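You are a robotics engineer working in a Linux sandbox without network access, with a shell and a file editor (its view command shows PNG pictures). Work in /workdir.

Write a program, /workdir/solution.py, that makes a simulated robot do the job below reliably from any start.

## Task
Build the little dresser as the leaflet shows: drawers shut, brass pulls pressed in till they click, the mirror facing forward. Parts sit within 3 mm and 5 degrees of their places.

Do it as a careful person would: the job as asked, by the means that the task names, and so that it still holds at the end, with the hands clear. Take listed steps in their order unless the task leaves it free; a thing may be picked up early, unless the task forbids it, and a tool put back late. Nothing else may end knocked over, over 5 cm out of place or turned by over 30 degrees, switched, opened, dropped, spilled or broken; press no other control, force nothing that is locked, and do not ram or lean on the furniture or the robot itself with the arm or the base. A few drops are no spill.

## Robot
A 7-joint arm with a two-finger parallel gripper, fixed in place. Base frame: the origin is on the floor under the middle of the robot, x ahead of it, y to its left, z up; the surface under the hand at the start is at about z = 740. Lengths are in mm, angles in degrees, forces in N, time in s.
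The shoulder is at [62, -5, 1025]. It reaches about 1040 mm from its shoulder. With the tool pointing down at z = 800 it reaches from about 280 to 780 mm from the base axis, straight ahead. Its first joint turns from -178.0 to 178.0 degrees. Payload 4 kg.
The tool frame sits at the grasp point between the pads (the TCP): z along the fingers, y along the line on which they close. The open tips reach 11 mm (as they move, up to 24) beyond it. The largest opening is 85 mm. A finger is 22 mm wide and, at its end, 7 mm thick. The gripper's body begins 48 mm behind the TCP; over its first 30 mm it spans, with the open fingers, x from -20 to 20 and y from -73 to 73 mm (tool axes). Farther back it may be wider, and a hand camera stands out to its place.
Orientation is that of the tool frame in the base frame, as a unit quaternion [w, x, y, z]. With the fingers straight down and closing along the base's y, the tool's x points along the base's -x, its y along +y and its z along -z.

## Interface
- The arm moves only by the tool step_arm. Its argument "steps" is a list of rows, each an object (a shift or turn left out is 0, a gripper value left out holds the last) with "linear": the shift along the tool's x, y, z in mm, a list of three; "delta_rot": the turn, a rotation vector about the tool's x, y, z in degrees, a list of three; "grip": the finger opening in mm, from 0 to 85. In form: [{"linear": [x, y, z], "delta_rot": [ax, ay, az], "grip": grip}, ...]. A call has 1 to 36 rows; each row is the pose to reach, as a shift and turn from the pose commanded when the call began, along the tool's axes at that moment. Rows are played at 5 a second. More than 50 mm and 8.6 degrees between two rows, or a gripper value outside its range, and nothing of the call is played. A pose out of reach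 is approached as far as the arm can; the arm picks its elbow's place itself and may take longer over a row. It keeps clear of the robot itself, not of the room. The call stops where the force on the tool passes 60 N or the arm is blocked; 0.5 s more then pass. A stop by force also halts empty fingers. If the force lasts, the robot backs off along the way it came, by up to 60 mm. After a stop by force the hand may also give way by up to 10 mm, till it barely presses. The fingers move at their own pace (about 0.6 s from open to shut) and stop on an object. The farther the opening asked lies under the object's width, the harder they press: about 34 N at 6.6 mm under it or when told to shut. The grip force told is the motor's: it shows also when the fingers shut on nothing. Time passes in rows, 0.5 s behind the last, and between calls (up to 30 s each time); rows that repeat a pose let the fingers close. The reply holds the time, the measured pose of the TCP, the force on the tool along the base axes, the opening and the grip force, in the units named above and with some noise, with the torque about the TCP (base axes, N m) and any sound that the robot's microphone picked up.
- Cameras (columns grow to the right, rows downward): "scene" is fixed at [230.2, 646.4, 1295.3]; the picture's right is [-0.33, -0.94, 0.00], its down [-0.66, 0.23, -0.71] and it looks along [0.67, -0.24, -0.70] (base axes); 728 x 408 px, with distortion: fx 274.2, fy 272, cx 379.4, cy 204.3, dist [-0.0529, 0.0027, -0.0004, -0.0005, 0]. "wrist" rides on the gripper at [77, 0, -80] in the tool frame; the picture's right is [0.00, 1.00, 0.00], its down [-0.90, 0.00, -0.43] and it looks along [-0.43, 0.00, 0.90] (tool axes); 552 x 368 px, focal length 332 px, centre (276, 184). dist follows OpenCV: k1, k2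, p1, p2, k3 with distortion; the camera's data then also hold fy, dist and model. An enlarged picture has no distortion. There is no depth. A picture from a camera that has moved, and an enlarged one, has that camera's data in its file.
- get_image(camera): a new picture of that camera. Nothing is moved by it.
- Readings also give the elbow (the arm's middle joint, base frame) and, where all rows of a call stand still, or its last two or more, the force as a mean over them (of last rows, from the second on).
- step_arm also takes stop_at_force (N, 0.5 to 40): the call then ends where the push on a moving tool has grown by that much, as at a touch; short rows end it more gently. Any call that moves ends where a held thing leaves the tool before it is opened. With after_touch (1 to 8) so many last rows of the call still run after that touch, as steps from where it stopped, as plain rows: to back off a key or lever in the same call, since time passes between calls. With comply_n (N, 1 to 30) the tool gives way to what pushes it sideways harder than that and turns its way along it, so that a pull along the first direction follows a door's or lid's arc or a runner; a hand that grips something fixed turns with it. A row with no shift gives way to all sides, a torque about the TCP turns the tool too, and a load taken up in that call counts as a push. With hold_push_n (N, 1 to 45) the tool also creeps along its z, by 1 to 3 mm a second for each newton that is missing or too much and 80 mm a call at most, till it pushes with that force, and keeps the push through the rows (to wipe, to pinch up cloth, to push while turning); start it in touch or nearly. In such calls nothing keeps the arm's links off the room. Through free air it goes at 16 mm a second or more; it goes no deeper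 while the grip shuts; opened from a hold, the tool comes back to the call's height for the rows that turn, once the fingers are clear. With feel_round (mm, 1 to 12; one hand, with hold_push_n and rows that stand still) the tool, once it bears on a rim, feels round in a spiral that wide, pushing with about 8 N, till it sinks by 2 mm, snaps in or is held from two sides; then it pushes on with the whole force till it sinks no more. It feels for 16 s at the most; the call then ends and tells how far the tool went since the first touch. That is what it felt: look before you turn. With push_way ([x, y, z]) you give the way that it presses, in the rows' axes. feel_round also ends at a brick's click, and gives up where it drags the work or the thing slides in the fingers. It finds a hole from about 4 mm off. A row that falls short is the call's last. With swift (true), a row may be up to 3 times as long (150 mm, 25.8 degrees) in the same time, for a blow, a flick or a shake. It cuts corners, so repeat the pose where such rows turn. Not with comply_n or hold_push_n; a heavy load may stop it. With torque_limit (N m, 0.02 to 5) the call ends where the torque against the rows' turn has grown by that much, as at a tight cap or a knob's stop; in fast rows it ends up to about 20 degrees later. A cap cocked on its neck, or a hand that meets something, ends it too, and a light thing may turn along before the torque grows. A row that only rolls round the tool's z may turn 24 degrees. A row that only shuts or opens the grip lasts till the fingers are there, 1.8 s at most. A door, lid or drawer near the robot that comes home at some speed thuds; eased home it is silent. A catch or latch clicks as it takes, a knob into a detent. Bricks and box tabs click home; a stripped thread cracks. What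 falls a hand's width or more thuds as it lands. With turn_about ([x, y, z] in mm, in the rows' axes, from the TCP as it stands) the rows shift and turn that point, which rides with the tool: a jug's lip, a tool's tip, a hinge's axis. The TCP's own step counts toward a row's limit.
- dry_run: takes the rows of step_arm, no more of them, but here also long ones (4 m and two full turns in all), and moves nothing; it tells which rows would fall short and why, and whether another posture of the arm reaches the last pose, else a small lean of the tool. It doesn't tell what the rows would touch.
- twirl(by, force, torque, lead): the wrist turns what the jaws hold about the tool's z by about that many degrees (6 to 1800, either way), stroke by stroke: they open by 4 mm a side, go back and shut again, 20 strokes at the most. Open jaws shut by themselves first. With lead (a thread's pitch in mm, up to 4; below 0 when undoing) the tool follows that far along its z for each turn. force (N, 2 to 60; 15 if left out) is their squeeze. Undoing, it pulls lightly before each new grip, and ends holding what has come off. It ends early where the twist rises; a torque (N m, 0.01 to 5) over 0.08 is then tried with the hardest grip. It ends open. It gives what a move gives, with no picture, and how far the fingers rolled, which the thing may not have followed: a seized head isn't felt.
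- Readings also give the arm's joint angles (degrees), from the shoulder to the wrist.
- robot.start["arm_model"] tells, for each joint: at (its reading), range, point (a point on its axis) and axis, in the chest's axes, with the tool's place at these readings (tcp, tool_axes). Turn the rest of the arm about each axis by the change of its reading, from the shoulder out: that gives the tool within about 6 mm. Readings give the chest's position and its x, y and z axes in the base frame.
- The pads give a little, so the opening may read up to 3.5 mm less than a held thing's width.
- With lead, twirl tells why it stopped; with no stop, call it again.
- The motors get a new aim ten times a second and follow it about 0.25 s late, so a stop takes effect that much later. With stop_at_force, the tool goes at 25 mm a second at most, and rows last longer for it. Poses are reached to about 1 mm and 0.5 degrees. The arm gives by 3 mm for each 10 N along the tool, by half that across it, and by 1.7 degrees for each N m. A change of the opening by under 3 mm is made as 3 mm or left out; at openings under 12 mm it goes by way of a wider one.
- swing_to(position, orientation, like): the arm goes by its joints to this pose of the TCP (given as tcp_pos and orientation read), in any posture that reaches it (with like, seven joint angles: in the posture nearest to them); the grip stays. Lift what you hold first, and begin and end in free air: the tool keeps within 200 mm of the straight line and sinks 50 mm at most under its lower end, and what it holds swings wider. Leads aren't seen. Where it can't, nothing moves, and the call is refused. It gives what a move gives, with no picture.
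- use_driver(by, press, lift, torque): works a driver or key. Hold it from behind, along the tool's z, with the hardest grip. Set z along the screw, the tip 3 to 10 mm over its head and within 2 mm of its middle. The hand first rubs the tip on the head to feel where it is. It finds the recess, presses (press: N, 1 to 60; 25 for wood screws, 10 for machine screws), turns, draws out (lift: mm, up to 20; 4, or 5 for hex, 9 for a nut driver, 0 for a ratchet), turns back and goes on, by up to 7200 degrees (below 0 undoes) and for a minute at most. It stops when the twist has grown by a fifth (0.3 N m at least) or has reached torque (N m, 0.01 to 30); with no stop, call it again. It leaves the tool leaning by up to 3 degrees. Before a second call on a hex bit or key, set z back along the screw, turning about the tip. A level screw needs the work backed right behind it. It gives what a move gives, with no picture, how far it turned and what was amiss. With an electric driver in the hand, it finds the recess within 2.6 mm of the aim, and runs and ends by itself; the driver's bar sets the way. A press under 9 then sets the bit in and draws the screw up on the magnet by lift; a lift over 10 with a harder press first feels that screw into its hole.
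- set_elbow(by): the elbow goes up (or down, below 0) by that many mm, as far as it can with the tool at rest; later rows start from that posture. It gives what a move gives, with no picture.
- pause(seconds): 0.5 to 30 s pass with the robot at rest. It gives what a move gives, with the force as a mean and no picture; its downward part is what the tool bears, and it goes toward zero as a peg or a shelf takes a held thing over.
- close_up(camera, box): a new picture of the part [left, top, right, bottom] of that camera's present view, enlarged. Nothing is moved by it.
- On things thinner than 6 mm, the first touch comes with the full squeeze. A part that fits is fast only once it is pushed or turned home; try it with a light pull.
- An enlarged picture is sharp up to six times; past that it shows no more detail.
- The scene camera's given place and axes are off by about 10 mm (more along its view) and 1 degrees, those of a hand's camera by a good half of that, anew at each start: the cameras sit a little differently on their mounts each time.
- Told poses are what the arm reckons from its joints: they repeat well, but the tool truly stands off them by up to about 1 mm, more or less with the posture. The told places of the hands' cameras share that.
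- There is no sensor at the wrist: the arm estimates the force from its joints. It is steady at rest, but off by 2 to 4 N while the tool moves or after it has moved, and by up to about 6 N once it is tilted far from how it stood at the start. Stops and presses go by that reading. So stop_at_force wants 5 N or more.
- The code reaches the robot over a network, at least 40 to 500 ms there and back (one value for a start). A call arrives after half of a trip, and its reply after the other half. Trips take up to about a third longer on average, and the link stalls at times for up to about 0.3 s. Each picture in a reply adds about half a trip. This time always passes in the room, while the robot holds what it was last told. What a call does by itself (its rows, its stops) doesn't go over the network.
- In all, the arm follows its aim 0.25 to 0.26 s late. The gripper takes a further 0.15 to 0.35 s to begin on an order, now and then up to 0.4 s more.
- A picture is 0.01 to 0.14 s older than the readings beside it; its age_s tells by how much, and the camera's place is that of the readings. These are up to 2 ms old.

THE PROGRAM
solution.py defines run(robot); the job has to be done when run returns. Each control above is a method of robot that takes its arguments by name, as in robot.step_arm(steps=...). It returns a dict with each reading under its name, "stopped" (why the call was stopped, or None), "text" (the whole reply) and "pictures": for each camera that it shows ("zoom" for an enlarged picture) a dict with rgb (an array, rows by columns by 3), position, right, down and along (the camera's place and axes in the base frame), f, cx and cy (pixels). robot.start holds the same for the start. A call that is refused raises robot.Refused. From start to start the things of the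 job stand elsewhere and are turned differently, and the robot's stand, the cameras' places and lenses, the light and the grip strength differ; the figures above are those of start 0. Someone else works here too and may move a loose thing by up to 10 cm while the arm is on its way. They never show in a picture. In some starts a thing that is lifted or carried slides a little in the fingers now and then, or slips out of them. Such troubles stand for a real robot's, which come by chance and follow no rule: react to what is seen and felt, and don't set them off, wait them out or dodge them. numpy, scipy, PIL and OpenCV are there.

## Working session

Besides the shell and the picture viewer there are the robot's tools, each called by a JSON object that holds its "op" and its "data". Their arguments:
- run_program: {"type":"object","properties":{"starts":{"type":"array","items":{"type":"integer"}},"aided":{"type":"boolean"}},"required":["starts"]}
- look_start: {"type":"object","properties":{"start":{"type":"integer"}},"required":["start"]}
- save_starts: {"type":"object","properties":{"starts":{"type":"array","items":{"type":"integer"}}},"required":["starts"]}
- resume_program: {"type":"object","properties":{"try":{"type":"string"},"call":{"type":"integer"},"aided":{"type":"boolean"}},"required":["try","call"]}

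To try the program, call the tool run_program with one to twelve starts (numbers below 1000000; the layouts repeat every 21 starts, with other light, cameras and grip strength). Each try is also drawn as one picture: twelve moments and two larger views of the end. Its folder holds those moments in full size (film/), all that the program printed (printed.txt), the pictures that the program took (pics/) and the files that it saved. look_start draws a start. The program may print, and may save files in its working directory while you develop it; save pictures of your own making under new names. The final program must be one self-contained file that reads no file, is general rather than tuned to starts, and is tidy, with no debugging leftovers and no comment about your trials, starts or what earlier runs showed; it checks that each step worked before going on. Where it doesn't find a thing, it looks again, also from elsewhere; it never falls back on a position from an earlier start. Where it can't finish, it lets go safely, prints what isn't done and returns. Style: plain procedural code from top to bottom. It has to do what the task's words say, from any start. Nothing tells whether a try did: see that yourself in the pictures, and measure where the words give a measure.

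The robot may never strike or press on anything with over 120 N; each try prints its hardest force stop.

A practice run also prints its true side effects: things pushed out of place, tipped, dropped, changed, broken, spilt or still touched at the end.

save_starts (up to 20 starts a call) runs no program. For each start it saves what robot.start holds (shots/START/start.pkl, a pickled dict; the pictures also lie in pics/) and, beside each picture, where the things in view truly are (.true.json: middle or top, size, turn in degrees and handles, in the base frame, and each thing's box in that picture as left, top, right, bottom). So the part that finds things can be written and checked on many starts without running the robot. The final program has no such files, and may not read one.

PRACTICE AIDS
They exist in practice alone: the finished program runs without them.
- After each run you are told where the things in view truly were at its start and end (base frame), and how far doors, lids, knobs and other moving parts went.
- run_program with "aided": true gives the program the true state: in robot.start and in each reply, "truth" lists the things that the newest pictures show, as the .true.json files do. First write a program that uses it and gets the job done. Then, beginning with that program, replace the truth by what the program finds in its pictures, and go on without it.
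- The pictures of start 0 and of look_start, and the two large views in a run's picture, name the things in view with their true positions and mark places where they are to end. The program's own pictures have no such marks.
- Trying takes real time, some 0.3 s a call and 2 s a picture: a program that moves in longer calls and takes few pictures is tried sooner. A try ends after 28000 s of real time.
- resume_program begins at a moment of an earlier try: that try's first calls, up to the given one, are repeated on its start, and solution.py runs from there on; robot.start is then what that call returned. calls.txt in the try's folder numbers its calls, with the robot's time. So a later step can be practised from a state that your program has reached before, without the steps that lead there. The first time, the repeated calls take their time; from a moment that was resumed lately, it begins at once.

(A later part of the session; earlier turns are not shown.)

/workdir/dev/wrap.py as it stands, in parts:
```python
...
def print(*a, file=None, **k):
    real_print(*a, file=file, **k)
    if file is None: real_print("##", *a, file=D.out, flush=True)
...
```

```bash
cd /workdir && for s in 105 106 107 108 109 110 111 112 113 114 115 116; do echo "== $s"; grep -E "^## |^-- locate" runs/024_start$s/trace.txt | cut -c1-150 | head -40; done | head -190
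```

```text
== 105
## At the pull 3: the pull 3 does not show in its place.
-- locate #409 pull 3 views 2 at [595. 227. 927.] tilt 156 share -0.58 merit -5.9 e 3.8 82.1 -29.8 18.1 17s
-- locate #423 pull 3 views 4 at [ 642.  250. 1016.] tilt 54 share -0.91 merit -6.7 e 160.6 -78.1 60.5 -69.3 23s
-- locate #437 pull 3 views 3 at [619. 372. 988.] tilt 57 share -1.14 merit -18.1 e -1.4 37.3 218.4 -24.7 22s
-- locate #472 pull 3 views 10 at [ 3267.  4157. -8521.] tilt 75 share 0.00 merit -4633.5 e 7797.6 -972.3 -6919.4 -61.9 134s
-- locate #512 pull 3 views 12 at [  5696.   3087. -15106.] tilt 69 share 0.00 merit -7927.0 e -6965.6 10782.1 -11073.2 5.0 177s
## At the pull 3: the pull 3 is not to be found.
-- locate #520 pull 3 views 2 at [729. 155. 924.] tilt 107 share -0.34 merit -7.9 e 150.4 -12.2 143.5 28.6 11s
-- locate #542 pull 3 views 4 at [737. 112. 918.] tilt 134 share -0.52 merit -9.9 e -44.8 -193.4 -113.6 -60.2 20s
-- locate #567 pull 3 views 4 at [755.  83. 893.] tilt 97 share -0.06 merit -0.9 e 43.5 169.1 -183.3 36.1 17s
-- locate #603 pull 3 views 10 at [ 3239.  4011. -8230.] tilt 160 share 0.00 merit -4489.3 e 2739.6 -2953.7 9316.5 -42.3 130s
-- locate #644 pull 3 views 12 at [  5216.   2562. -14361.] tilt 171 share 0.00 merit -7554.2 e 2685.8 1843.3 15690.8 -12.3 156s
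## At the pull 3: the pull 3 is not to be found.
-- locate #652 pull 3 views 2 at [731. 158. 928.] tilt 94 share -0.30 merit -6.6 e -99.1 16.7 185.0 5.9 10s
-- locate #674 pull 3 views 4 at [743. 119. 932.] tilt 101 share -0.63 merit -10.2 e 9.6 87.3 -217.7 23.1 21s
-- locate #698 pull 3 views 4 at [756.  86. 898.] tilt 72 share -0.08 merit -1.4 e -64.2 143.9 -199.3 -53.5 18s
-- locate #734 pull 3 views 10 at [ 3209.  4076. -8403.] tilt 7 share 0.00 merit -4574.5 e -3705.9 39.7 -9631.8 -45.0 137s
-- locate #774 pull 3 views 12 at [  4430.   2704. -12852.] tilt 131 share 0.00 merit -6800.9 e 10380.0 -2679.6 9612.0 -10.0 161s
## At the pull 3: the pull 3 is not to be found.
-- locate #783 pull 3 views 2 at [730. 158. 929.] tilt 59 share -0.31 merit -6.5 e 209.6 10.5 -8.2 69.6 10s
-- locate #805 pull 3 views 4 at [737. 112. 920.] tilt 159 share -0.54 merit -10.2 e -73.6 -203.4 -73.6 -54.5 20s
-- locate #830 pull 3 views 4 at [749. 159. 903.] tilt 113 share -0.32 merit -5.1 e -136.2 16.2 175.2 29.3 19s
-- locate #866 pull 3 views 10 at [ 3310.  4206. -8684.] tilt 145 share 0.00 merit -4715.0 e -5493.9 2913.4 8640.0 -6.9 138s
-- locate #906 pull 3 views 12 at [  4131.   2153. -11336.] tilt 53 share 0.00 merit -6041.3 e 7774.1 4753.9 -8974.6 -10.9 163s
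## At the pull 3: the pull 3 is not to be found.
-- locate #914 pull 3 views 2 at [ 673.  216. 1011.] tilt 137 share -1.26 merit -17.0 e -137.5 -13.3 -144.3 52.5 12s
-- locate #935 pull 3 views 4 at [ 660.  233. 1085.] tilt 136 share -0.68 merit -10.6 e -71.4 -58.4 -235.7 29.4 23s
-- locate #958 pull 3 views 4 at [ 635.  319. 1083.] tilt 104 share -0.93 merit -14.3 e 146.2 94.1 -198.2 7.9 26s
-- locate #993 pull 3 views 10 at [ 3351.  4142. -8616.] tilt 72 share 0.00 merit -4683.5 e -6941.8 -3784.6 -7018.0 42.8 139s
-- locate #1034 pull 3 views 12 at [  4027.   2077. -11033.] tilt 14 share 0.00 merit -5889.3 e 2070.7 -1191.9 -12230.8 14.2 154s
## At the pull 3: the pull 3 is not to be found.
-- locate #1042 pull 3 views 2 at [585. 223. 914.] tilt 27 share -0.48 merit -4.8 e 6.1 67.2 21.9 9.3 16s
-- locate #1056 pull 3 views 4 at [ 633.  247. 1003.] tilt 115 share -0.87 merit -6.6 e -12.8 -97.2 -141.9 58.0 22s
-- locate #1071 pull 3 views 4 at [ 671.  281. 1058.] tilt 145 share -0.89 merit -16.6 e -92.8 -197.7 -112.7 -23.8 25s
-- locate #1106 pull 3 views 10 at [ 3579.  4408. -9329.] tilt 168 share 0.00 merit -5037.2 e 5977.8 1432.1 9558.7 -42.8 144s
-- locate #1146 pull 3 views 12 at [  3731.   1901. -10068.] tilt 170 share 0.00 merit -5407.2 e -2706.7 -4100.3 10329.1 11.2 157s
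## At the pull 3: the pull 3 is not to be found.
-- locate #1154 pull 3 views 2 at [729. 155. 925.] tilt 133 share -0.34 merit -7.9 e 194.3 -14.9 -74.7 85.1 11s
-- locate #1176 pull 3 views 4 at [737. 111. 918.] tilt 121 share -0.52 merit -10.0 e -12.6 -205.2 -100.8 -57.4 21s
-- locate #1202 pull 3 views 4 at [755.  83. 893.] tilt 81 share -0.06 merit -1.0 e -11.3 169.3 -188.4 -22.1 19s
== 106
## At the drawer 1: the drawer 1 does not go into its place.
## At the pull 1: the pull 1 slipped out of the fingers.
-- locate #392 pull 1 views 3 at [ 620. -186.  749.] tilt 83 share 0.56 merit 10.8 e 0.8 -1.2 -0.1 -25.5 16s
-- locate #408 pull 1 views 3 at [ 620. -186.  747.] tilt 92 share 0.63 merit 12.4 e 0.6 -0.7 0.5 -62.8 14s
## At the pull 1: the pull 1 slipped out of the fingers.
-- locate #462 pull 1 views 3 at [ 565. -231.  749.] tilt 92 share 0.48 merit 9.7 e -0.7 0.9 1.2 -38.5 14s
-- locate #480 pull 1 views 4 at [ 566. -231.  747.] tilt 93 share 0.65 merit 12.0 e 0.5 0.5 1.1 -35.9 17s
## At the pull 1: the pull 1 slipped out of the fingers.
-- locate #514 pull 1 views 3 at [ 519. -254.  748.] tilt 135 share 0.43 merit 8.7 e 0.5 1.6 0.4 3.4 14s
-- locate #530 pull 1 views 4 at [ 519. -254.  747.] tilt 79 share 0.62 merit 11.6 e -1.1 1.2 0.4 -3.2 16s
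## At the pull 1: the pull 1 slipped out of the fingers.
-- locate #579 pull 1 views 3 at [ 613. -179.  751.] tilt 91 share 0.46 merit 7.8 e -0.7 -0.0 -1.1 -18.5 13s
-- locate #595 pull 1 views 3 at [ 613. -179.  750.] tilt 92 share 0.54 merit 9.6 e -0.6 -0.7 -0.8 -2.1 13s
## At the pull 1: the pull 1 slipped out of the fingers.
-- locate #641 pull 1 views 3 at [ 592. -165.  748.] tilt 95 share 0.52 merit 10.3 e 0.2 2.2 0.9 -28.3 13s
-- locate #658 pull 1 views 3 at [ 593. -165.  747.] tilt 72 share 0.63 merit 12.0 e 0.5 1.4 -0.8 5.2 12s
## At the pull 2: the pull 2 has slid in the fingers.
## At the pull 2: the pull 2 slipped out of the fingers.
-- locate #771 pull 2 views 3 at [ 565. -210.  748.] tilt 90 share 0.52 merit 10.3 e 0.4 -0.3 -1.3 83.9 15s
-- locate #788 pull 2 views 4 at [ 565. -210.  747.] tilt 80 share 0.63 merit 12.3 e -0.7 -0.2 -1.1 4.6 18s
## At the pull 2: the pull 2 slipped out of the fingers.
-- locate #822 pull 2 views 3 at [ 584. -170.  748.] tilt 111 share 0.48 merit 10.1 e 0.6 -0.1 0.7 -11.0 14s
-- locate #835 pull 2 views 3 at [ 584. -171.  747.] tilt 111 share 0.59 merit 11.7 e -0.4 -0.6 0.8 -2.7 13s
## At the pull 3: the pull 3 slipped out of the fingers.
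-- locate #914 pull 3 views 3 at [ 542. -349.  752.] tilt 93 share 0.45 merit 8.0 e 1.3 0.8 -0.4 -79.0 14s
-- locate #934 pull 3 views 4 at [ 542. -349.  750.] tilt 88 share 0.55 merit 9.1 e -0.6 -0.9 -0.1 -38.8 17s
## The dresser is built.
## calls 1093 real 4312 s
== 107
## At the pull 1: no clear way for the arm.
## At the pull 2: the pull 2 slipped out of the fingers.
-- locate #391 pull 2 views 3 at [442. 358. 747.] tilt 59 share 0.48 merit 10.1 e 0.8 -0.2 0.1 -5.8 15s
-- locate #409 pull 2 views 4 at [442. 357. 747.] tilt 82 share 0.62 merit 12.0 e -0.8 -0.4 -0.5 -6.0 16s
## The dresser is built.
## calls 608 real 2330 s
== 108
## At the pull 2: the pull 2 has slid in the fingers.
## At the pull 2: the pull 2 has slid in the fingers.
## At the pull 2: the pull 2 has slid in the fingers.
## At the pull 2: the pull 2 has slid in the fingers.
## At the pull 2: the pull 2 has slid in the fingers.
## At the pull 2: the pull 2 has slid in the fingers.
## At the pull 2: the pull 2 has slid in the fingers.
## At the pull 2: the pull 2 has slid in the fingers.
## At the pull 2: the pull 2 has slid in the fingers.
## At the pull 2: the pull 2 has slid in the fingers.
## At the pull 2: the pull 2 has slid in the fingers.
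## Stopped, since the pull 2 could not be put in. Not put in: pull 2, pull 3, post 1, post 2, mirror.
## calls 722 real 2388 s
== 109
## The dresser is built.
## calls 485 real 1994 s
== 110
## At the pull 1: the pull 1 slipped out of the fingers.
-- locate #310 pull 1 views 3 at [ 538. -167.  748.] tilt 89 share 0.59 merit 11.5 e 0.5 -0.8 -0.1 -50.0 15s
-- locate #325 pull 1 views 4 at [ 538. -167.  748.] tilt 100 share 0.63 merit 12.2 e 0.4 -0.8 0.3 4.2 16s
## The dresser is built.
## calls 535 real 2183 s
== 111
## The dresser is built.
## calls 548 real 2336 s
== 112
## The dresser is built.
## calls 506 real 2186 s
== 113
## The dresser is built.
## calls 476 real 1967 s
== 114
## At the drawer 3: the drawer 3 slipped out of the fingers.
-- locate #256 drawer 3 views 3 at [ 334. -256.  760.] tilt 2 share 0.92 merit 172.7 e 0.2 -0.4 0.2 0.5 5s
-- locate #270 drawer 3 views 4 at [ 334. -256.  761.] tilt 1 share 0.93 merit 175.5 e -0.0 -0.0 0.6 0.5 8s
## At the top: the top slipped out of the fingers.
-- locate #334 top views 3 at [338. 233. 758.] tilt 0 share 0.97 merit 208.7 e -0.0 -0.3 -0.3 -0.4 5s
-- locate #348 top views 4 at [338. 233. 758.] tilt 0 share 0.96 merit 198.4 e -0.2 -0.4 0.2 -0.4 8s
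## At the pull 2: the pull 2 slipped out of the fingers.
-- locate #458 pull 2 views 3 at [ 591. -158.  741.] tilt 83 share 0.02 merit -3.8 e -1.7 15.3 5.0 -3.4 25s
-- locate #493 pull 2 views 10 at [ 1840.  1144. -6464.] tilt 96 share 0.00 merit -3605.1 e 6851.2 1806.2 2270.4 74.6 148s
-- locate #535 pull 2 views 12 at [ 2664.  1437. -5677.] tilt 53 share 0.00 merit -3212.1 e 4506.7 2253.3 -4774.9 5.8 155s
## At the pull 2: the pull 2 is not to be found.
-- locate #548 pull 2 views 3 at [ 592. -158.  747.] tilt 83 share 0.01 merit -3.7 e 1.7 -8.8 4.5 -11.8 22s
-- locate #583 pull 2 views 10 at [ 1672.  1043. -5540.] tilt 106 share 0.00 merit -3143.2 e 5959.8 -1146.8 2322.2 46.3 132s
-- locate #625 pull 2 views 12 at [ 2278.  1123. -4261.] tilt 164 share 0.00 merit -2503.3 e -346.4 -562.1 5402.0 24.0 158s
## At the pull 2: the pull 2 is not to be found.
-- locate #638 pull 2 views 3 at [ 593. -158.  746.] tilt 97 share -0.03 merit -3.9 e -0.7 -9.7 -3.7 3.4 26s
-- locate #673 pull 2 views 10 at [ 1851.  1137. -6406.] tilt 148 share 0.00 merit -3576.1 e -2663.4 2174.2 6535.0 13.2 143s
-- locate #715 pull 2 views 12 at [ 2481.  1315. -5078.] tilt 128 share 0.00 merit -2912.3 e 4413.4 -1022.2 4383.9 47.6 158s
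## At the pull 2: the pull 2 is not to be found.
-- locate #728 pull 2 views 3 at [ 592. -158.  747.] tilt 97 share -0.06 merit -4.9 e -2.2 -8.2 -4.6 -12.9 24s
-- locate #763 pull 2 views 10 at [ 1842.  1191. -6679.] tilt 77 share 0.00 merit -3712.4 e 7536.5 360.9 -1303.4 -7.7 139s
-- locate #803 pull 2 views 12 at [ 2514.  1315. -5152.] tilt 48 share 0.00 merit -2949.5 e 3401.2 3023.0 -4475.0 -13.2 163s
## At the pull 2: the pull 2 is not to be found.
-- locate #816 pull 2 views 3 at [ 592. -158.  748.] tilt 97 share 0.00 merit -4.1 e -1.2 -7.9 -4.6 -1.6 27s
-- locate #851 pull 2 views 10 at [ 1706.  1125. -5930.] tilt 76 share 0.00 merit -3338.0 e -5750.7 2198.0 -3108.1 58.2 137s
-- locate #893 pull 2 views 12 at [ 2614.  1446. -5696.] tilt 6 share 0.00 merit -3220.7 e 971.5 -2080.0 -6555.7 36.0 162s
## At the pull 2: the pull 2 is not to be found.
-- locate #906 pull 2 views 3 at [ 593. -158.  749.] tilt 90 share -0.00 merit -4.2 e 4.2 -6.9 -2.1 80.3 24s
-- locate #941 pull 2 views 10 at [ 1700.  1038. -5578.] tilt 151 share 0.00 merit -3163.1 e 3893.5 -794.8 5192.4 -7.4 138s
-- locate #982 pull 2 views 12 at [ 2151.   998. -3885.] tilt 140 share 0.00 merit -2315.9 e 394.9 1438.5 4801.8 23.1 172s
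## At the pull 2: the pull 2 is not to be found.
-- locate #995 pull 2 views 3 at [ 592. -158.  747.] tilt 97 share -0.04 merit -4.5 e -1.2 -8.6 -5.4 4.4 25s
-- locate #1030 pull 2 views 10 at [ 1928.  1229. -6996.] tilt 149 share 0.00 merit -3872.2 e 4973.3 -1043.5 6160.3 -7.6 136s
-- locate #1072 pull 2 views 12 at [ 2615.  1363. -5497.] tilt 100 share 0.00 merit -3121.3 e 6286.6 1610.0 1831.2 -74.8 162s
## At the pull 2: the pull 2 is not to be found.
-- locate #1085 pull 2 views 3 at [ 593. -158.  748.] tilt 97 share -0.04 merit -4.8 e -2.1 -7.9 -4.1 -9.5 21s
-- locate #1121 pull 2 views 10 at [ 1697.  1152. -6062.] tilt 80 share 0.00 merit -3404.1 e -6159.5 2132.5 -2629.2 69.0 134s
-- locate #1162 pull 2 views 12 at [ 2596.  1352. -5383.] tilt 97 share 0.00 merit -3066.4 e -6469.0 -1103.2 939.2 -59.1 159s
## At the pull 2: the pull 2 is not to be found.
-- locate #1175 pull 2 views 3 at [ 592. -158.  747.] tilt 97 share 0.04 merit -3.1 e -1.4 -8.8 -4.5 -5.0 25s
== 115
## At the pull 3: the pull 3 slipped out of the fingers.
-- locate #372 pull 3 views 3 at [556. 417. 758.] tilt 78 share 0.21 merit 1.6 e 0.6 4.1 -3.8 26.4 15s
-- locate #387 pull 3 views 4 at [557. 417. 758.] tilt 81 share 0.51 merit 6.1 e 2.9 3.0 2.1 -31.0 17s
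## At the pull 3: there is no way to take the pull 3.
## At the pull 3: there is no way to take the pull 3.
## At the pull 3: there is no way to take the pull 3.
## At the pull 3: there is no way to take the pull 3.
## At the pull 3: there is no way to take the pull 3.
## At the pull 3: there is no way to take the pull 3.
## At the pull 3: there is no way to take the pull 3.
## At the pull 3: there is no way to take the pull 3.
## At the pull 3: there is no way to take the pull 3.
## At the pull 3: there is no way to take the pull 3.
## At the pull 3: there is no way to take the pull 3.
## Stopped, since the pull 3 could not be put in. Not put in: pull 3, post 1, post 2, mirror.
## calls 465 real 1758 s
== 116
## At the pull 1: the fingers missed the pull 1.
## At the pull 1: the fingers missed the pull 1.
## At the pull 1: the fingers missed the pull 1.
## At the pull 1: the pull 1 slipped out of the fingers.
-- locate #361 pull 1 views 3 at [683.  -1. 755.] tilt 74 share 0.20 merit 2.4 e 3.1 2.4 4.1 51.0 14s
-- locate #377 pull 1 views 4 at [688.  -0. 755.] tilt 82 share 0.51 merit 9.0 e 0.0 -0.7 0.3 8.1 18s
## At the pull 1: there is no way to take the pull 1.
## At the pull 1: there is no way to take the pull 1.
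## At the pull 1: there is no way to take the pull 1.
## At the pull 1: there is no way to take the pull 1.
## At the pull 1: there is no way to take the pull 1.
## At the pull 1: there is no way to take the pull 1.
## At the pull 1: there is no way to take the pull 1.
## At the pull 1: there is no way to take the pull 1.
## Stopped, since the pull 1 could not be put in. Not put in: pull 1, pull 2, pull 3, post 1, post 2, mirror.
## calls 434 real 1822 s
```

```bash
cd /workdir && cat dev/t_drop.py dev/t_loc.py; ls dev/drops | head -20; du -sh runs; df -h /workdir | tail -1
```

```text
exec(open('/workdir/dev/lib.py').read())
def drop_cases(kinds,layouts=range(20)):
    for s in layouts:
        try: L=pickle.load(open(f'/workdir/dev/drops/{s}.pkl','rb'))
        except FileNotFoundError: continue
        for i,(s,name,part,snap) in enumerate(L):
            if any(k in part for k in kinds):
                vars(state).update(snap); yield s,i,name,part
def lie(part):
    F=state.poses[part]; up=F[2,:3]; a=np.abs(up).argmax()
    near=[n for n,f in state.poses.items() if n!=part and clearance(F,boxes_of(part),solids(f,boxes_of(n)))[0]<1.5]
    return f"{'+-'[int(up[a]<0)]}{'xyz'[a]}{np.degrees(np.arccos(min(abs(up[a]),1))):.0f} h{middle_of(part,F)[2]-740:.0f} r{np.linalg.norm((middle_of(part,F)-state.shoulder)[:2]):.0f} {','.join(n[:2]+n[-1] for n in near)}"
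def chain(name,part):
    out=[]; worst=0
    for k in range(6):
        who,p=plan(name)
        if p.merit<HOPELESS: return out+[f'NONE{p.merit:.0f}'],False
        if not p.rest: return out+[f"{p.merit:.0f}"],True
        out.append(f"[{'' if who==part else who}{p.merit:.0f} w{p.hold.width:.0f}{'' if p.rest.upright else '*'}]")
        move_to_stand(who,p.rest.stand,tidied(who,p.rest.frame)); state.stances[who]=p.rest.stance@inverse(p.rest.frame)@state.poses[who]
    return out,False
if __name__=='__main__':
    good=n=0
    for s,i,name,part in drop_cases(sys.argv[1].split(','),eval(sys.argv[2])):
        l=lie(part); t=time.time(); out,ok=chain(name,part); good+=ok; n+=1
        if not ok or len(sys.argv)>3: print(s,i,part,l,'|',*out,f'{time.time()-t:.0f}s',flush=True)
    print('good',good,'of',n)
exec(open('/workdir/dev/lib.py').read())
import re
def cases(pattern):
    for tr in sorted(glob.glob(f'/workdir/runs/{pattern}/trace.txt')):
        run=tr.split('/')[-2]
        for m in re.finditer(r'-- locate #(\d+) (.*?) views (\d+) at \[(.*?)\]',open(tr).read()):
            n,name,k=int(m[1]),m[2],int(m[3])
            fs=[f for f in sorted(glob.glob(f'/workdir/runs/{run}/v_*')) if int(f.split('/v_')[1][:4])<=n][-k:]
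            yield run,n,name,fs
def load_case(name,fs):
    L=[loadv(f,'before') for f in fs]; state.poses.pop(name,None)
    return [l[0] for l in L],[t for l in L for t in l[1]]
def tilt(F): return round(float(np.degrees(np.arccos(np.clip(F[2,2],-1,1)))))
def verdict(T,name,F):
    t=true_of(T,name,F)
    return f"e {err(T,name,F)} tilt {tilt(F)}/{t['tilt']} yaw {bearing(F[:3,0]):.0f}/{t['yaw']:.0f}" if t else 'no truth'
0.pkl
1.pkl
10.pkl
11.pkl
12.pkl
13.pkl
14.pkl
15.pkl
16.pkl
17.pkl
18.pkl
19.pkl
2.pkl
3.pkl
4.pkl
5.pkl
6.pkl
7.pkl
8.pkl
9.pkl
3.4G	runs
/dev/vda        252G  5.0G   77G   7% /
```

```bash
cd /workdir && awk '/== pull 1/,/== pull 2/' runs/024_start106/trace.txt | grep -vE "^ #[0-9]+ (recover|withdraw)" | cut -c1-190 | head -150
```

```text
== pull 1 from call 366, real 2082 s
-- plan #366 pull 1 -50 w22.0 tool [  7.  -3.  23.   0. 176.   0.] rest None [ 503. -200.  748.] tilt 0 4s
 #367 take g60 at [495.6, 19.4, 1012.2] F [ 0 -1  0] w 60.8  
 v371 pull holder refine 0.95/112 -0.5 1.4 -0.1 -0.0 0.0 0.1 e -0.3 -1.4 -0.1 -0.2
   brass 1.00
 v371 pull 1 True e -0.1 -1.0 -0.1 -0.2
 #372 take g36.0 at [662.7, -128.0, 853.0] F [0 0 0] w 36.9  
 #373 take [ 0.3  1.5 54.8] at [663.4, -131.3, 798.9] F [0 1 3] w 36.9  
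 #374 take [-0. -0. 20.] at [663.6, -132.2, 778.3] F [0 1 3] w 36.9  
 #375 take g0 at [663.7, -132.2, 778.5] F [0 1 3] w 22.0  
 #376 take [ -2.1   0.  -29.9] at [663.9, -132.7, 808.5] F [1 1 0] w 22.0  
!#379 set_down swing_to at [576.5, -184.2, 864.4] F [1 0 1] w 0.0 the held thing left the tool {'heard': 'thud'}
## At the pull 1: the pull 1 slipped out of the fingers.
-- recover #379 lost ['pull 1'] held None
-- locate #392 pull 1 views 3 at [ 620. -186.  749.] tilt 83 share 0.56 merit 10.8 e 0.8 -1.2 -0.1 -25.5 16s
!#406 views_from swing_to at [566.3, -201.8, 784.3] F [3 0 4] w 30.1  
!#407 views_from pause at [566.9, -201.6, 784.9] F [3 0 4] w 30.1  
-- locate #408 pull 1 views 3 at [ 620. -186.  747.] tilt 92 share 0.63 merit 12.4 e 0.6 -0.7 0.5 -62.8 14s
!#410 views_from swing_to at [510.7, -72.6, 1017.5] F [1 0 5] w 30.1  
 v417 plinth refine 0.86/562 -0.6 -0.4 0.1 0.0 -0.1 0.0 e 0.0 1.0 1.1 -0.2
-- plan #417 pull 1 -44 w16.0 tool [  -0.   -9.   21.  125. -125.    4.] rest None [ 503. -200.  748.] tilt 0 4s
 #418 take g60 at [535.0, 144.4, 1072.2] F [-1  0  2] w 60.1  
 v425 fit_pull 0.09 [ 0.7 -0.4 -0.2 -1.1 -0.  -0.9] e 1.1 -1.1 -0.8 0.0
   brass 0.99
 v425 pull 1 True e 1.1 -1.1 -0.8 0.0
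 #426 take g30.0 at [611.3, -185.3, 842.2] F [1 2 1] w 30.1  
 #427 take [-0.5 -0.8 54.6] at [612.7, -186.3, 787.6] F [0 0 2] w 30.1  
 #428 take [ 0.  0. 20.] at [612.3, -186.1, 768.1] F [1 1 2] w 30.1  
 #429 take g0 at [612.4, -186.1, 768.4] F [1 1 3] w 16.1  
 #430 take [  0.2  -0.  -30. ] at [612.1, -186.6, 797.9] F [1 1 1] w 16.1  
 #435 set_down [-2.   0.  29.9] at [502.1, -208.9, 774.6] F [0 0 2] w 16.1  
!#436 set_down [-0.5  0.   7.5] at [502.9, -209.1, 768.5] F [0 0 4] w 16.1  
!#437 set_down [ 0.   0.  -0.7] at [503.1, -209.1, 768.5] F [1 0 4] w 16.1  
 #438 let_go g30.0 at [501.9, -209.4, 767.9] F [1 0 1] w 30.1  
 #439 let_go [  0.   0. -75.] at [502.8, -204.3, 843.3] F [1 1 1] w 30.1  
-- plan #439 pull 1 -24 w16 tool [   0.  -22.   20. -112.  112.   28.]  0s
 #440 take g60 at [502.8, -204.3, 843.2] F [1 1 1] w 60.1  
 v444 fit_pull 0.06 [ 1.1 -0.7 -0.   0.  -0.   0.4] e -0.4 -0.7 -0.0 0.3
   brass 0.98
 v444 pull 1 True e -0.4 -0.7 -0.0 0.3
 #445 take g26 at [503.1, -257.6, 833.4] F [0 1 2] w 26.0  
 #446 take [ 0.5 -1.6 54.5] at [505.0, -232.1, 785.4] F [0 1 3] w 26.0  
 #447 take [ 0.  0. 20.] at [505.1, -222.7, 767.5] F [0 1 3] w 26.0  
 #448 take g0 at [505.2, -222.6, 767.7] F [0 1 3] w 16.1  
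 #449 take [-14.1   0.  -26.5] at [505.0, -223.2, 798.1] F [0 1 2] w 16.1  
!#451 put_in swing_to at [545.9, -173.2, 995.1] F [ 2  2 10] w 0.0 the held thing left the tool {'heard': 'thud'}
## At the pull 1: the pull 1 slipped out of the fingers.
-- recover #451 lost ['pull 1'] held None
-- locate #462 pull 1 views 3 at [ 565. -231.  749.] tilt 92 share 0.48 merit 9.7 e -0.7 0.9 1.2 -38.5 14s
!#477 views_from swing_to at [530.0, -222.0, 831.0] F [0 2 4] w 30.1  
!#478 views_from swing_to at [526.6, -270.0, 784.9] F [0 1 4] w 30.1  
!#479 views_from pause at [526.8, -270.1, 785.0] F [0 1 4] w 30.1  
-- locate #480 pull 1 views 4 at [ 566. -231.  747.] tilt 93 share 0.65 merit 12.0 e 0.5 0.5 1.1 -35.9 17s
 v488 plinth refine 0.89/556 -0.0 0.0 -0.4 0.1 -0.2 -0.0 e -0.0 1.0 0.6 -0.2
-- plan #488 pull 1 -44 w22.0 tool [  5.  -3.  21. 180.   0.   6.] rest None [ 503. -235.  748.] tilt 0 3s
 #489 take g60 at [536.2, 143.4, 1072.6] F [1 1 2] w 60.1  
 v494 fit_pull 0.08 [ 0.1  0.7 -0.2  0.8 -0.  -1. ] e 1.1 1.2 -0.8 -0.7
   brass 0.97
 v494 pull 1 True e 1.1 1.2 -0.8 -0.7
 #495 take g36.0 at [568.3, -227.8, 843.8] F [0 0 1] w 36.0  
 #496 take [-0.5 -0.1 55.4] at [564.7, -226.8, 788.4] F [1 2 2] w 36.0  
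 #497 take [ 0. -0. 20.] at [563.0, -226.3, 768.2] F [1 1 2] w 36.0  
 #498 take g0 at [563.1, -226.3, 768.5] F [1 1 3] w 22.0  
 #499 take [  2.   -1.4 -29.9] at [563.2, -226.3, 798.6] F [0 1 1] w 22.0  
!#501 set_down swing_to at [521.0, -251.5, 928.9] F [1 1 2] w 0.0 the held thing left the tool {'heard': 'thud'}
## At the pull 1: the pull 1 slipped out of the fingers.
-- recover #501 lost ['pull 1'] held None
-- locate #514 pull 1 views 3 at [ 519. -254.  748.] tilt 135 share 0.43 merit 8.7 e 0.5 1.6 0.4 3.4 14s
-- locate #530 pull 1 views 4 at [ 519. -254.  747.] tilt 79 share 0.62 merit 11.6 e -1.1 1.2 0.4 -3.2 16s
 v537 plinth refine 0.86/556 -0.1 -0.1 0.1 0.1 -0.1 0.0 e -0.1 0.9 1.1 -0.2
-- plan #537 pull 1 -44 w22.0 tool [  5.  -3.  21.   0. 176.   0.] rest None [ 503. -235.  748.] tilt 0 3s
 #538 take g60 at [535.2, 142.9, 1072.5] F [1 0 2] w 60.1  
 v543 fit_pull 0.07 [-0.3 -0.3 -0.   1.  -0.   0.2] e -0.8 0.8 -1.1 0.8
   brass 0.95
 v543 pull 1 True e -0.8 0.8 -1.1 0.8
 #544 take g36.0 at [519.8, -255.2, 842.7] F [0 2 2] w 36.0  
 #545 take [ 0.3 -1.2 54.8] at [522.9, -253.9, 788.1] F [0 1 3] w 36.0  
 #546 take [-0.  0. 20.] at [523.9, -252.6, 768.6] F [1 0 2] w 36.0  
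 #547 take g0 at [524.0, -252.7, 768.8] F [1 1 3] w 22.0  
 #548 take [ -2.1   0.9 -29.9] at [524.1, -252.9, 798.6] F [2 1 1] w 22.0  
 #551 set_down [ 2.1  0.  29.9] at [508.6, -237.7, 775.0] F [1 1 3] w 22.0  
!#552 set_down [0.5 0.  7.5] at [508.0, -237.8, 768.7] F [1 0 6] w 22.0  
!#553 set_down [-0.   0.  -0.7] at [508.0, -237.8, 768.7] F [1 0 6] w 22.0  
 #554 let_go g36.0 at [507.9, -237.8, 768.0] F [2 0 2] w 36.0  
 #555 let_go [  0.   0. -75.] at [503.1, -238.1, 843.1] F [0 2 1] w 36.0  
-- plan #555 pull 1 -25 w16 tool [   0.  -22.   20. -112.  112.   28.]  0s
 #556 take g60 at [503.0, -238.1, 843.1] F [0 1 1] w 60.1  
 v561 fit_pull 0.06 [-0.5  0.2 -0.   0.   0.  -0.4] e -1.0 -0.0 0.0 0.3
   brass 0.97
 v561 pull 1 True e -1.0 -0.0 0.0 0.3
 #562 take g26 at [502.0, -292.6, 834.0] F [-1  1  2] w 26.0  
 #563 take [ 0.2  1.  55. ] at [500.6, -267.0, 785.5] F [0 1 3] w 26.0  
!#564 take [ 0.  0. 20.] at [501.2, -258.0, 767.4] F [1 1 4] w 26.0  
!#565 take g0 at [501.2, -258.1, 767.5] F [1 1 4] w 16.1  
 #566 take [-14.1  -0.3 -26.5] at [501.1, -257.4, 797.7] F [-1  1  2] w 16.1  
!#568 put_in swing_to at [543.1, -180.0, 1023.8] F [1 1 7] w 0.0 the held thing left the tool {'heard': 'thud'}
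## At the pull 1: the pull 1 slipped out of the fingers.
-- recover #568 lost ['pull 1'] held None
-- locate #579 pull 1 views 3 at [ 613. -179.  751.] tilt 91 share 0.46 merit 7.8 e -0.7 -0.0 -1.1 -18.5 13s
!#592 views_from swing_to at [600.1, -181.4, 967.5] F [2 1 4] w 30.1  
!#593 views_from swing_to at [559.8, -195.3, 786.6] F [2 1 4] w 30.1  
!#594 views_from pause at [560.1, -195.2, 787.0] F [2 1 4] w 30.1  
-- locate #595 pull 1 views 3 at [ 613. -179.  750.] tilt 92 share 0.54 merit 9.6 e -0.6 -0.7 -0.8 -2.1 13s
 v604 plinth refine 0.86/555 0.0 -0.1 -0.0 0.0 -0.1 0.0 e -0.1 0.8 1.0 -0.2
-- plan #604 pull 1 -72 w16.0 tool [ -0.  10.  19. 116. 116. -21.] rest None [ 500. -203.  748.] tilt 0 2s
 #605 take g60 at [535.6, 143.7, 1073.1] F [0 0 1] w 60.1  
!#607 take swing_to at [591.9, 148.3, 1091.4] F [-2  1  4] w 60.1  
!#608 take swing_to at [628.5, -32.9, 1092.9] F [0 2 5] w 60.1  
 v614 fit_pull 0.08 [-0.2  0.2 -0.  -0.  -0.   0.1] e 0.3 -0.5 0.9 5.4
   brass 0.98
 v614 pull 1 True e 0.3 -0.5 0.9 5.4
 #615 take g30.0 at [524.6, -184.4, 791.5] F [1 0 3] w 30.1  
 #616 take [ 0.4  0.2 55.1] at [575.9, -181.7, 771.8] F [1 0 3] w 30.1  
!#617 take [ 0. -0. 20.] at [594.6, -180.6, 764.3] F [0 0 4] w 30.1  
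!#618 take g0 at [594.5, -180.7, 764.3] F [0 0 4] w 16.1  
!#619 take [ 27.9   0.  -11.1] at [594.5, -180.8, 793.9] F [2 1 2] w 0.0 stopped in row 10: the held thing left the tool 
## At the pull 1: the pull 1 slipped out of the fingers.
-- recover #619 lost ['pull 1'] held None
!#624 keep_above swing_to at [530.7, -176.1, 1170.1] F [2 1 4] w 30.1  
!#628 views_from swing_to at [605.8, -69.8, 1006.6] F [1 0 4] w 30.1  
!#629 views_from swing_to at [581.1, -34.3, 989.4] F [0 2 4] w 30.1  
-- locate #641 pull 1 views 3 at [ 592. -165.  748.] tilt 95 share 0.52 merit 10.3 e 0.2 2.2 0.9 -28.3 13s
!#655 views_from swing_to at [566.7, -174.1, 930.2] F [1 1 4] w 30.1  
!#656 views_from swing_to at [538.4, -181.7, 783.7] F [2 1 6] w 30.1  
!#657 views_from pause at [538.9, -182.1, 784.4] F [2 1 6] w 30.1  
-- locate #658 pull 1 views 3 at [ 593. -165.  747.] tilt 72 share 0.63 merit 12.0 e 0.5 1.4 -0.8 5.2 12s
!#660 views_from swing_to at [487.4, -40.5, 982.6] F [1 1 4] w 30.1  
 v667 plinth refine 0.87/557 0.2 -0.0 0.0 0.1 -0.1 0.0 e 0.1 0.8 1.0 -0.1
-- plan #667 pull 1 -44 w22.0 tool [  5.  -3.  21.   0. 176.   0.] rest None [ 503. -200.  748.] tilt 0 4s
 #668 take g60 at [535.5, 143.9, 1072.8] F [0 1 3] w 60.1  
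 v675 fit_pull 0.06 [-0.4 -0.4 -0.3  0.1 -0.   0.2] e -0.9 1.1 -1.0 0.5
   brass 0.98
 v675 pull 1 True e -0.9 1.1 -1.0 0.5
 #676 take g36.0 at [595.1, -166.7, 843.6] F [1 0 2] w 36.0  
 #677 take [ 0.5 -0.8 55.3] at [596.9, -164.0, 788.4] F [0 0 3] w 36.0  
 #678 take [-0. -0. 20.] at [597.1, -163.0, 768.5] F [0 1 2] w 36.0  
 #679 take g0 at [597.1, -163.0, 768.4] F [0 1 2] w 22.0  
 #680 take [ -2.    0.9 -29.9] at [596.4, -163.0, 798.1] F [1 1 1] w 22.0  
 #683 set_down [ 2.1  0.  29.9] at [508.1, -202.9, 774.6] F [0 0 2] w 22.0  
!#684 set_down [0.5 0.  7.5] at [508.0, -202.7, 768.4] F [0 1 5] w 22.0  
!#685 set_down [-0.   0.  -0.7] at [508.1, -202.7, 768.4] F [0 1 5] w 22.0  
 #686 let_go g36.0 at [507.7, -202.6, 767.9] F [0 0 2] w 36.0  
 #687 let_go [  0.   0. -75.] at [502.6, -203.0, 842.9] F [0 2 0] w 36.0  
-- plan #687 pull 1 -24 w16 tool [   0.  -22.   20. -112.  112.   28.]  0s
 #688 take g60 at [502.6, -203.0, 842.8] F [0 2 0] w 60.1  
 v693 fit_pull 0.06 [-0.8  0.4  0.  -0.  -0.   0.4] e -0.9 0.3 0.0 0.5
   brass 0.97
 v693 pull 1 True e -0.9 0.3 0.0 0.5
 #694 take g26 at [503.2, -257.7, 833.8] F [0 1 3] w 26.0  
 #695 take [ 0.4  0.4 54.8] at [503.1, -232.1, 785.5] F [-1  1  3] w 26.0  
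```

```bash
cd /workdir && export OMP_NUM_THREADS=1 && cp -r src dev/src_v2 && cat dev/mk_drops.py && (python3 dev/t_drop.py side,mirror,back,post "range(20)" v > dev/o1.txt 2>&1 &) ; sleep 1; echo ok
```

```text
exec(open('/workdir/dev/t_plan.py').read().split("if __name__")[0])
def settle_part(name,F):
    R=state.random; others=obstacles(without=[name]); B=boxes_of(name)
    vol=np.prod(B[:,1:6:2]-B[:,0:6:2],1); cg=vol@((B[:,0:6:2]+B[:,1:6:2])/2)/vol.sum(); P=shift(*cg); size=np.linalg.norm(np.ptp(corners_of(name),axis=0))
    Fs=np.array([shift(z=-d)@F for d in np.arange(0,420,2)]); g=clearance(Fs,B,others); F=Fs[max(np.argmax(g<0.5)-1,0)]
    for sc in np.r_[np.full(110,1.),np.geomspace(1,0.06,70)]:
        T=jitter(F[None],P,sc*np.r_[np.full(3,size/60),np.full(3,2.5)],60)
        c=T[:,:3,:3]@cg+T[:,:3,3]; g=clearance(T,B,others)
        E=c[:,2]+0.2*np.linalg.norm(c[:,:2]-c[0,:2],axis=1)+4*np.maximum(-g,0)
        F=T[E.argmin()]
    return F
def keep(): return deepcopy({k:v for k,v in vars(state).items() if k not in('robot','reply')}|{'reply':{k:v for k,v in state.reply.items() if k not in('pictures','truth')}})
for s in map(int,sys.argv[1:]):
    layout(s); state.random=R=np.random.default_rng(s)
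    state.outline=np.concatenate([corners_of(n,f)[:,:2] for n,f in state.poses.items()])
    choose_front(); out=[]
    for name in STEPS:
        for k in range(4):
            part,p=plan(name)
            A=state.poses[part]; Bp=p.rest.frame if p.rest else place_of(name)
            for rep in range(2 if kind_of(part) in('top','back','mirror') else 1):
                t=R.uniform(0,.15) if R.random()<.6 else R.uniform()
                F=shift(*(t*(Bp-A)[:2,3]+R.normal(size=2)*(60 if 'pull' in part else 30)),260)@A
                P=shift(*middle_of(part)); sg=90 if kind_of(part) in('pull','post') else 22
                F=F@P@turn(*R.normal(size=3)*sg)@inverse(P)
                F=settle_part(part,F); snap=keep(); lose(part,F); state.lost.clear(); note(part,tidied(part,F))
                out.append((s,name,part,keep())); vars(state).update(snap); R=state.random
            if p.rest:
                move_to_stand(part,p.rest.stand,tidied(part,p.rest.frame)); state.stances[part]=p.rest.stance@inverse(p.rest.frame)@state.poses[part]
            else:
                move_to_stand(name,'plinth',place_of(name)); break
    pickle.dump(out,open(f'/workdir/dev/drops/{s}.pkl','wb')); print(s,len(out),end='; ',flush=True)
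ok
```

```bash
cd /workdir && python3 - <<'E'
import re,glob
for f in sorted(glob.glob('runs/024_start*/trace.txt')):
    t=open(f).read(); out=[]
    for blk in re.split(r'^== ',t,flags=re.M)[1:]:
        name=blk.split(' from')[0]
        n=len(re.findall(r'#\d+ wriggle',blk))
        s=re.findall(r'pull_slip (\S+) e (\S+ \S+ \S+)',blk)
        if 'pull' in name: out.append(f"{name[-1]}:w{n} "+' '.join(f"[{a}|{b}]" for a,b in s[-1:]))
    print(f[14:17],*out)
E
awk '/== pull 2/,/== pull 3/' runs/024_start109/trace.txt | cut -c1-170
```

```text
105 1:w0 [0.20|0.7 -0.3 -0.5] 2:w0 [-0.00|1.4 0.4 -0.3] 3:w0 [-0.30|0.8 0.2 -0.5]
106 1:w0 [-0.50|0.1 1.3 -0.1] 2:w0 [-0.65|-0.0 1.4 -0.9] 3:w0 [-0.75|-0.0 0.5 -0.2]
107 1:w0 [-0.65|1.0 -0.5 0.4] 2:w0 [-0.80|0.7 0.4 -0.3] 3:w0 [-0.45|0.1 -0.4 -0.5]
108 1:w0 [-0.80|-0.1 -0.4 0.5] 2:w0 [6.95|0.4 -0.4 0.2]
109 1:w0 [0.55|-0.4 -0.5 0.1] 2:w0 [0.25|0.4 -0.2 -0.1] 3:w0 [-0.40|-0.4 -0.0 0.4]
110 1:w0 [-0.05|0.2 -0.9 -0.3] 2:w0 [0.45|0.1 -2.2 -0.1] 3:w0 [-0.05|0.4 -2.0 0.7]
111 1:w5 [-0.35|-0.5 -0.9 1.5] 2:w2 [0.50|-0.1 -0.2 0.0] 3:w2 [0.35|0.1 -0.5 0.3]
112 1:w0 [0.20|0.3 -0.4 0.3] 2:w0 [0.15|0.6 0.5 -0.7] 3:w0 [0.40|0.0 0.3 -0.4]
113 1:w0 [-0.05|-1.0 -0.4 0.3] 2:w0 [-0.30|-0.4 0.1 -0.3] 3:w0 [0.10|-0.2 0.3 -0.1]
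114 1:w0 [0.05|-0.1 0.3 0.0] 2:w0 
115 1:w0 [0.55|0.8 -0.5 0.1] 2:w0 [0.55|0.7 0.0 -0.6] 3:w0 
116 1:w0 
== pull 2 from call 306, real 1403 s
-- plan #306 pull 2 -42 w22.0 tool [  7.  -3.  23.   0. 176.   0.] rest None [466. 350. 748.] tilt 0 5s
 #307 take g60 at [406.2, 336.8, 868.1] F [-1  2  0] w 60.8  
 v310 pull holder refine 0.94/126 0.1 -0.0 0.0 -0.0 0.0 -0.0 e 0.1 -0.1 0.0 -0.2
   brass 0.96
 v310 pull 2 True e 0.1 -0.1 0.0 -0.2
 #311 take g36.0 at [571.5, 411.2, 853.3] F [-1  2 -1] w 35.6  
 #312 take [ 0.4  0.  55.2] at [571.7, 408.0, 798.9] F [0 1 0] w 35.6  
 #313 take [-0.  0. 20.] at [572.6, 406.9, 778.3] F [ 0  2 -1] w 35.6  
 #314 take g0 at [572.9, 406.0, 779.4] F [0 1 0] w 22.1  
 #315 take [ -2.1   0.  -29.9] at [572.8, 406.7, 808.3] F [-1  1 -2] w 22.1  
 #318 set_down [ 2.1  0.  29.9] at [473.1, 346.3, 777.3] F [ 0  0 -1] w 22.1  
 #319 set_down [0.5 0.  7.5] at [473.3, 346.9, 772.2] F [-1  0  3] w 22.1  
 #320 set_down [-0.   0.  -0.7] at [473.4, 347.0, 772.2] F [-1  0  2] w 22.1  
 #321 let_go g36.0 at [472.9, 346.2, 770.3] F [-1  1 -1] w 36.7  
 #322 let_go [ -0.   0. -75.] at [468.1, 346.4, 845.8] F [ 0  1 -3] w 36.7  
-- plan #322 pull 2 -15 w16 tool [   0.  -20.   20. -116.  116.   21.]  0s
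 #323 take g60 at [468.1, 346.3, 845.6] F [ 0  1 -2] w 60.8  
 v329 fit_pull 0.05 [ 0.1 -0.2  0.  -0.   0.   0.1] e 0.4 0.1 -0.0 0.3
   brass 1.00
 v329 pull 2 True e 0.4 0.1 -0.0 0.3
 #330 take g26 at [466.4, 304.6, 838.3] F [ 1  1 -2] w 25.5  
 #331 take [ 0.5  0.3 54.9] at [465.7, 323.4, 786.2] F [ 0  2 -1] w 25.5  
 #332 take [ 0.  0. 20.] at [465.6, 329.9, 767.7] F [ 0  1 -1] w 25.5  
 #333 take g0 at [465.6, 329.9, 767.7] F [ 0  1 -1] w 16.0  
 #334 take [-10.3   0.  -28.2] at [465.6, 329.7, 797.5] F [ 0  0 -1] w 16.0  
 v338 plinth resser 0.98/289 -0.0 0.1 0.1 0.1 0.0 -0.1 e 0.2 1.1 1.3 0.2
 v338 drawer 2 resser 0.75/11 -0.2 -0.1 -0.1 0.0 0.0 -0.0 e 0.9 1.1 0.0 0.0
 #339 put_in [-16.6   0.8   6.3] at [381.2, 335.6, 844.6] F [-1  1 -1] w 16.0  
 v341 pull_slip 0.25 e 0.4 -0.2 -0.1 0.2
 v341 plinth resser 0.92/391 0.1 -0.3 0.0 0.2 0.0 0.1 e 0.3 0.9 1.3 0.3
 v341 drawer 2 resser 0.96/79 -0.8 -0.9 0.2 0.1 0.0 -0.1 e 0.3 -0.3 0.3 -0.0
 #342 put_in [-0.9  0.1  0.8] at [379.6, 335.6, 843.4] F [-1  1 -1] w 16.0  
 #343 press_home [-10.4  -0.    3.7] at [370.6, 334.8, 844.4] F [2 1 2] w 16.0  
!#344 press_home [-1.9  0.   0.7] at [369.6, 334.6, 844.7] F [4 2 1] w 16.0  {'heard': 'snap'}
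 #345 let_go g26 at [369.6, 334.5, 844.7] F [-1  2 -1] w 25.5  
 #346 let_go [  0.   0. -75.] at [391.6, 335.9, 914.3] F [-1  2  0] w 25.5  
 v347 plinth resser 0.96/491 -0.0 0.4 -0.1 -0.0 -0.0 -0.0 e 0.3 1.2 1.2 0.3
 v347 drawer 2 resser 0.96/131 -0.0 0.4 0.1 0.0 0.0 0.0 e 0.1 -0.6 0.4 0.0
   brass 0.63
   placed pull 2 [-1.32 -0.83  0.01 -0.27 -0.23  0.  ]
== pull 3 from call 347, real 1518 s
```

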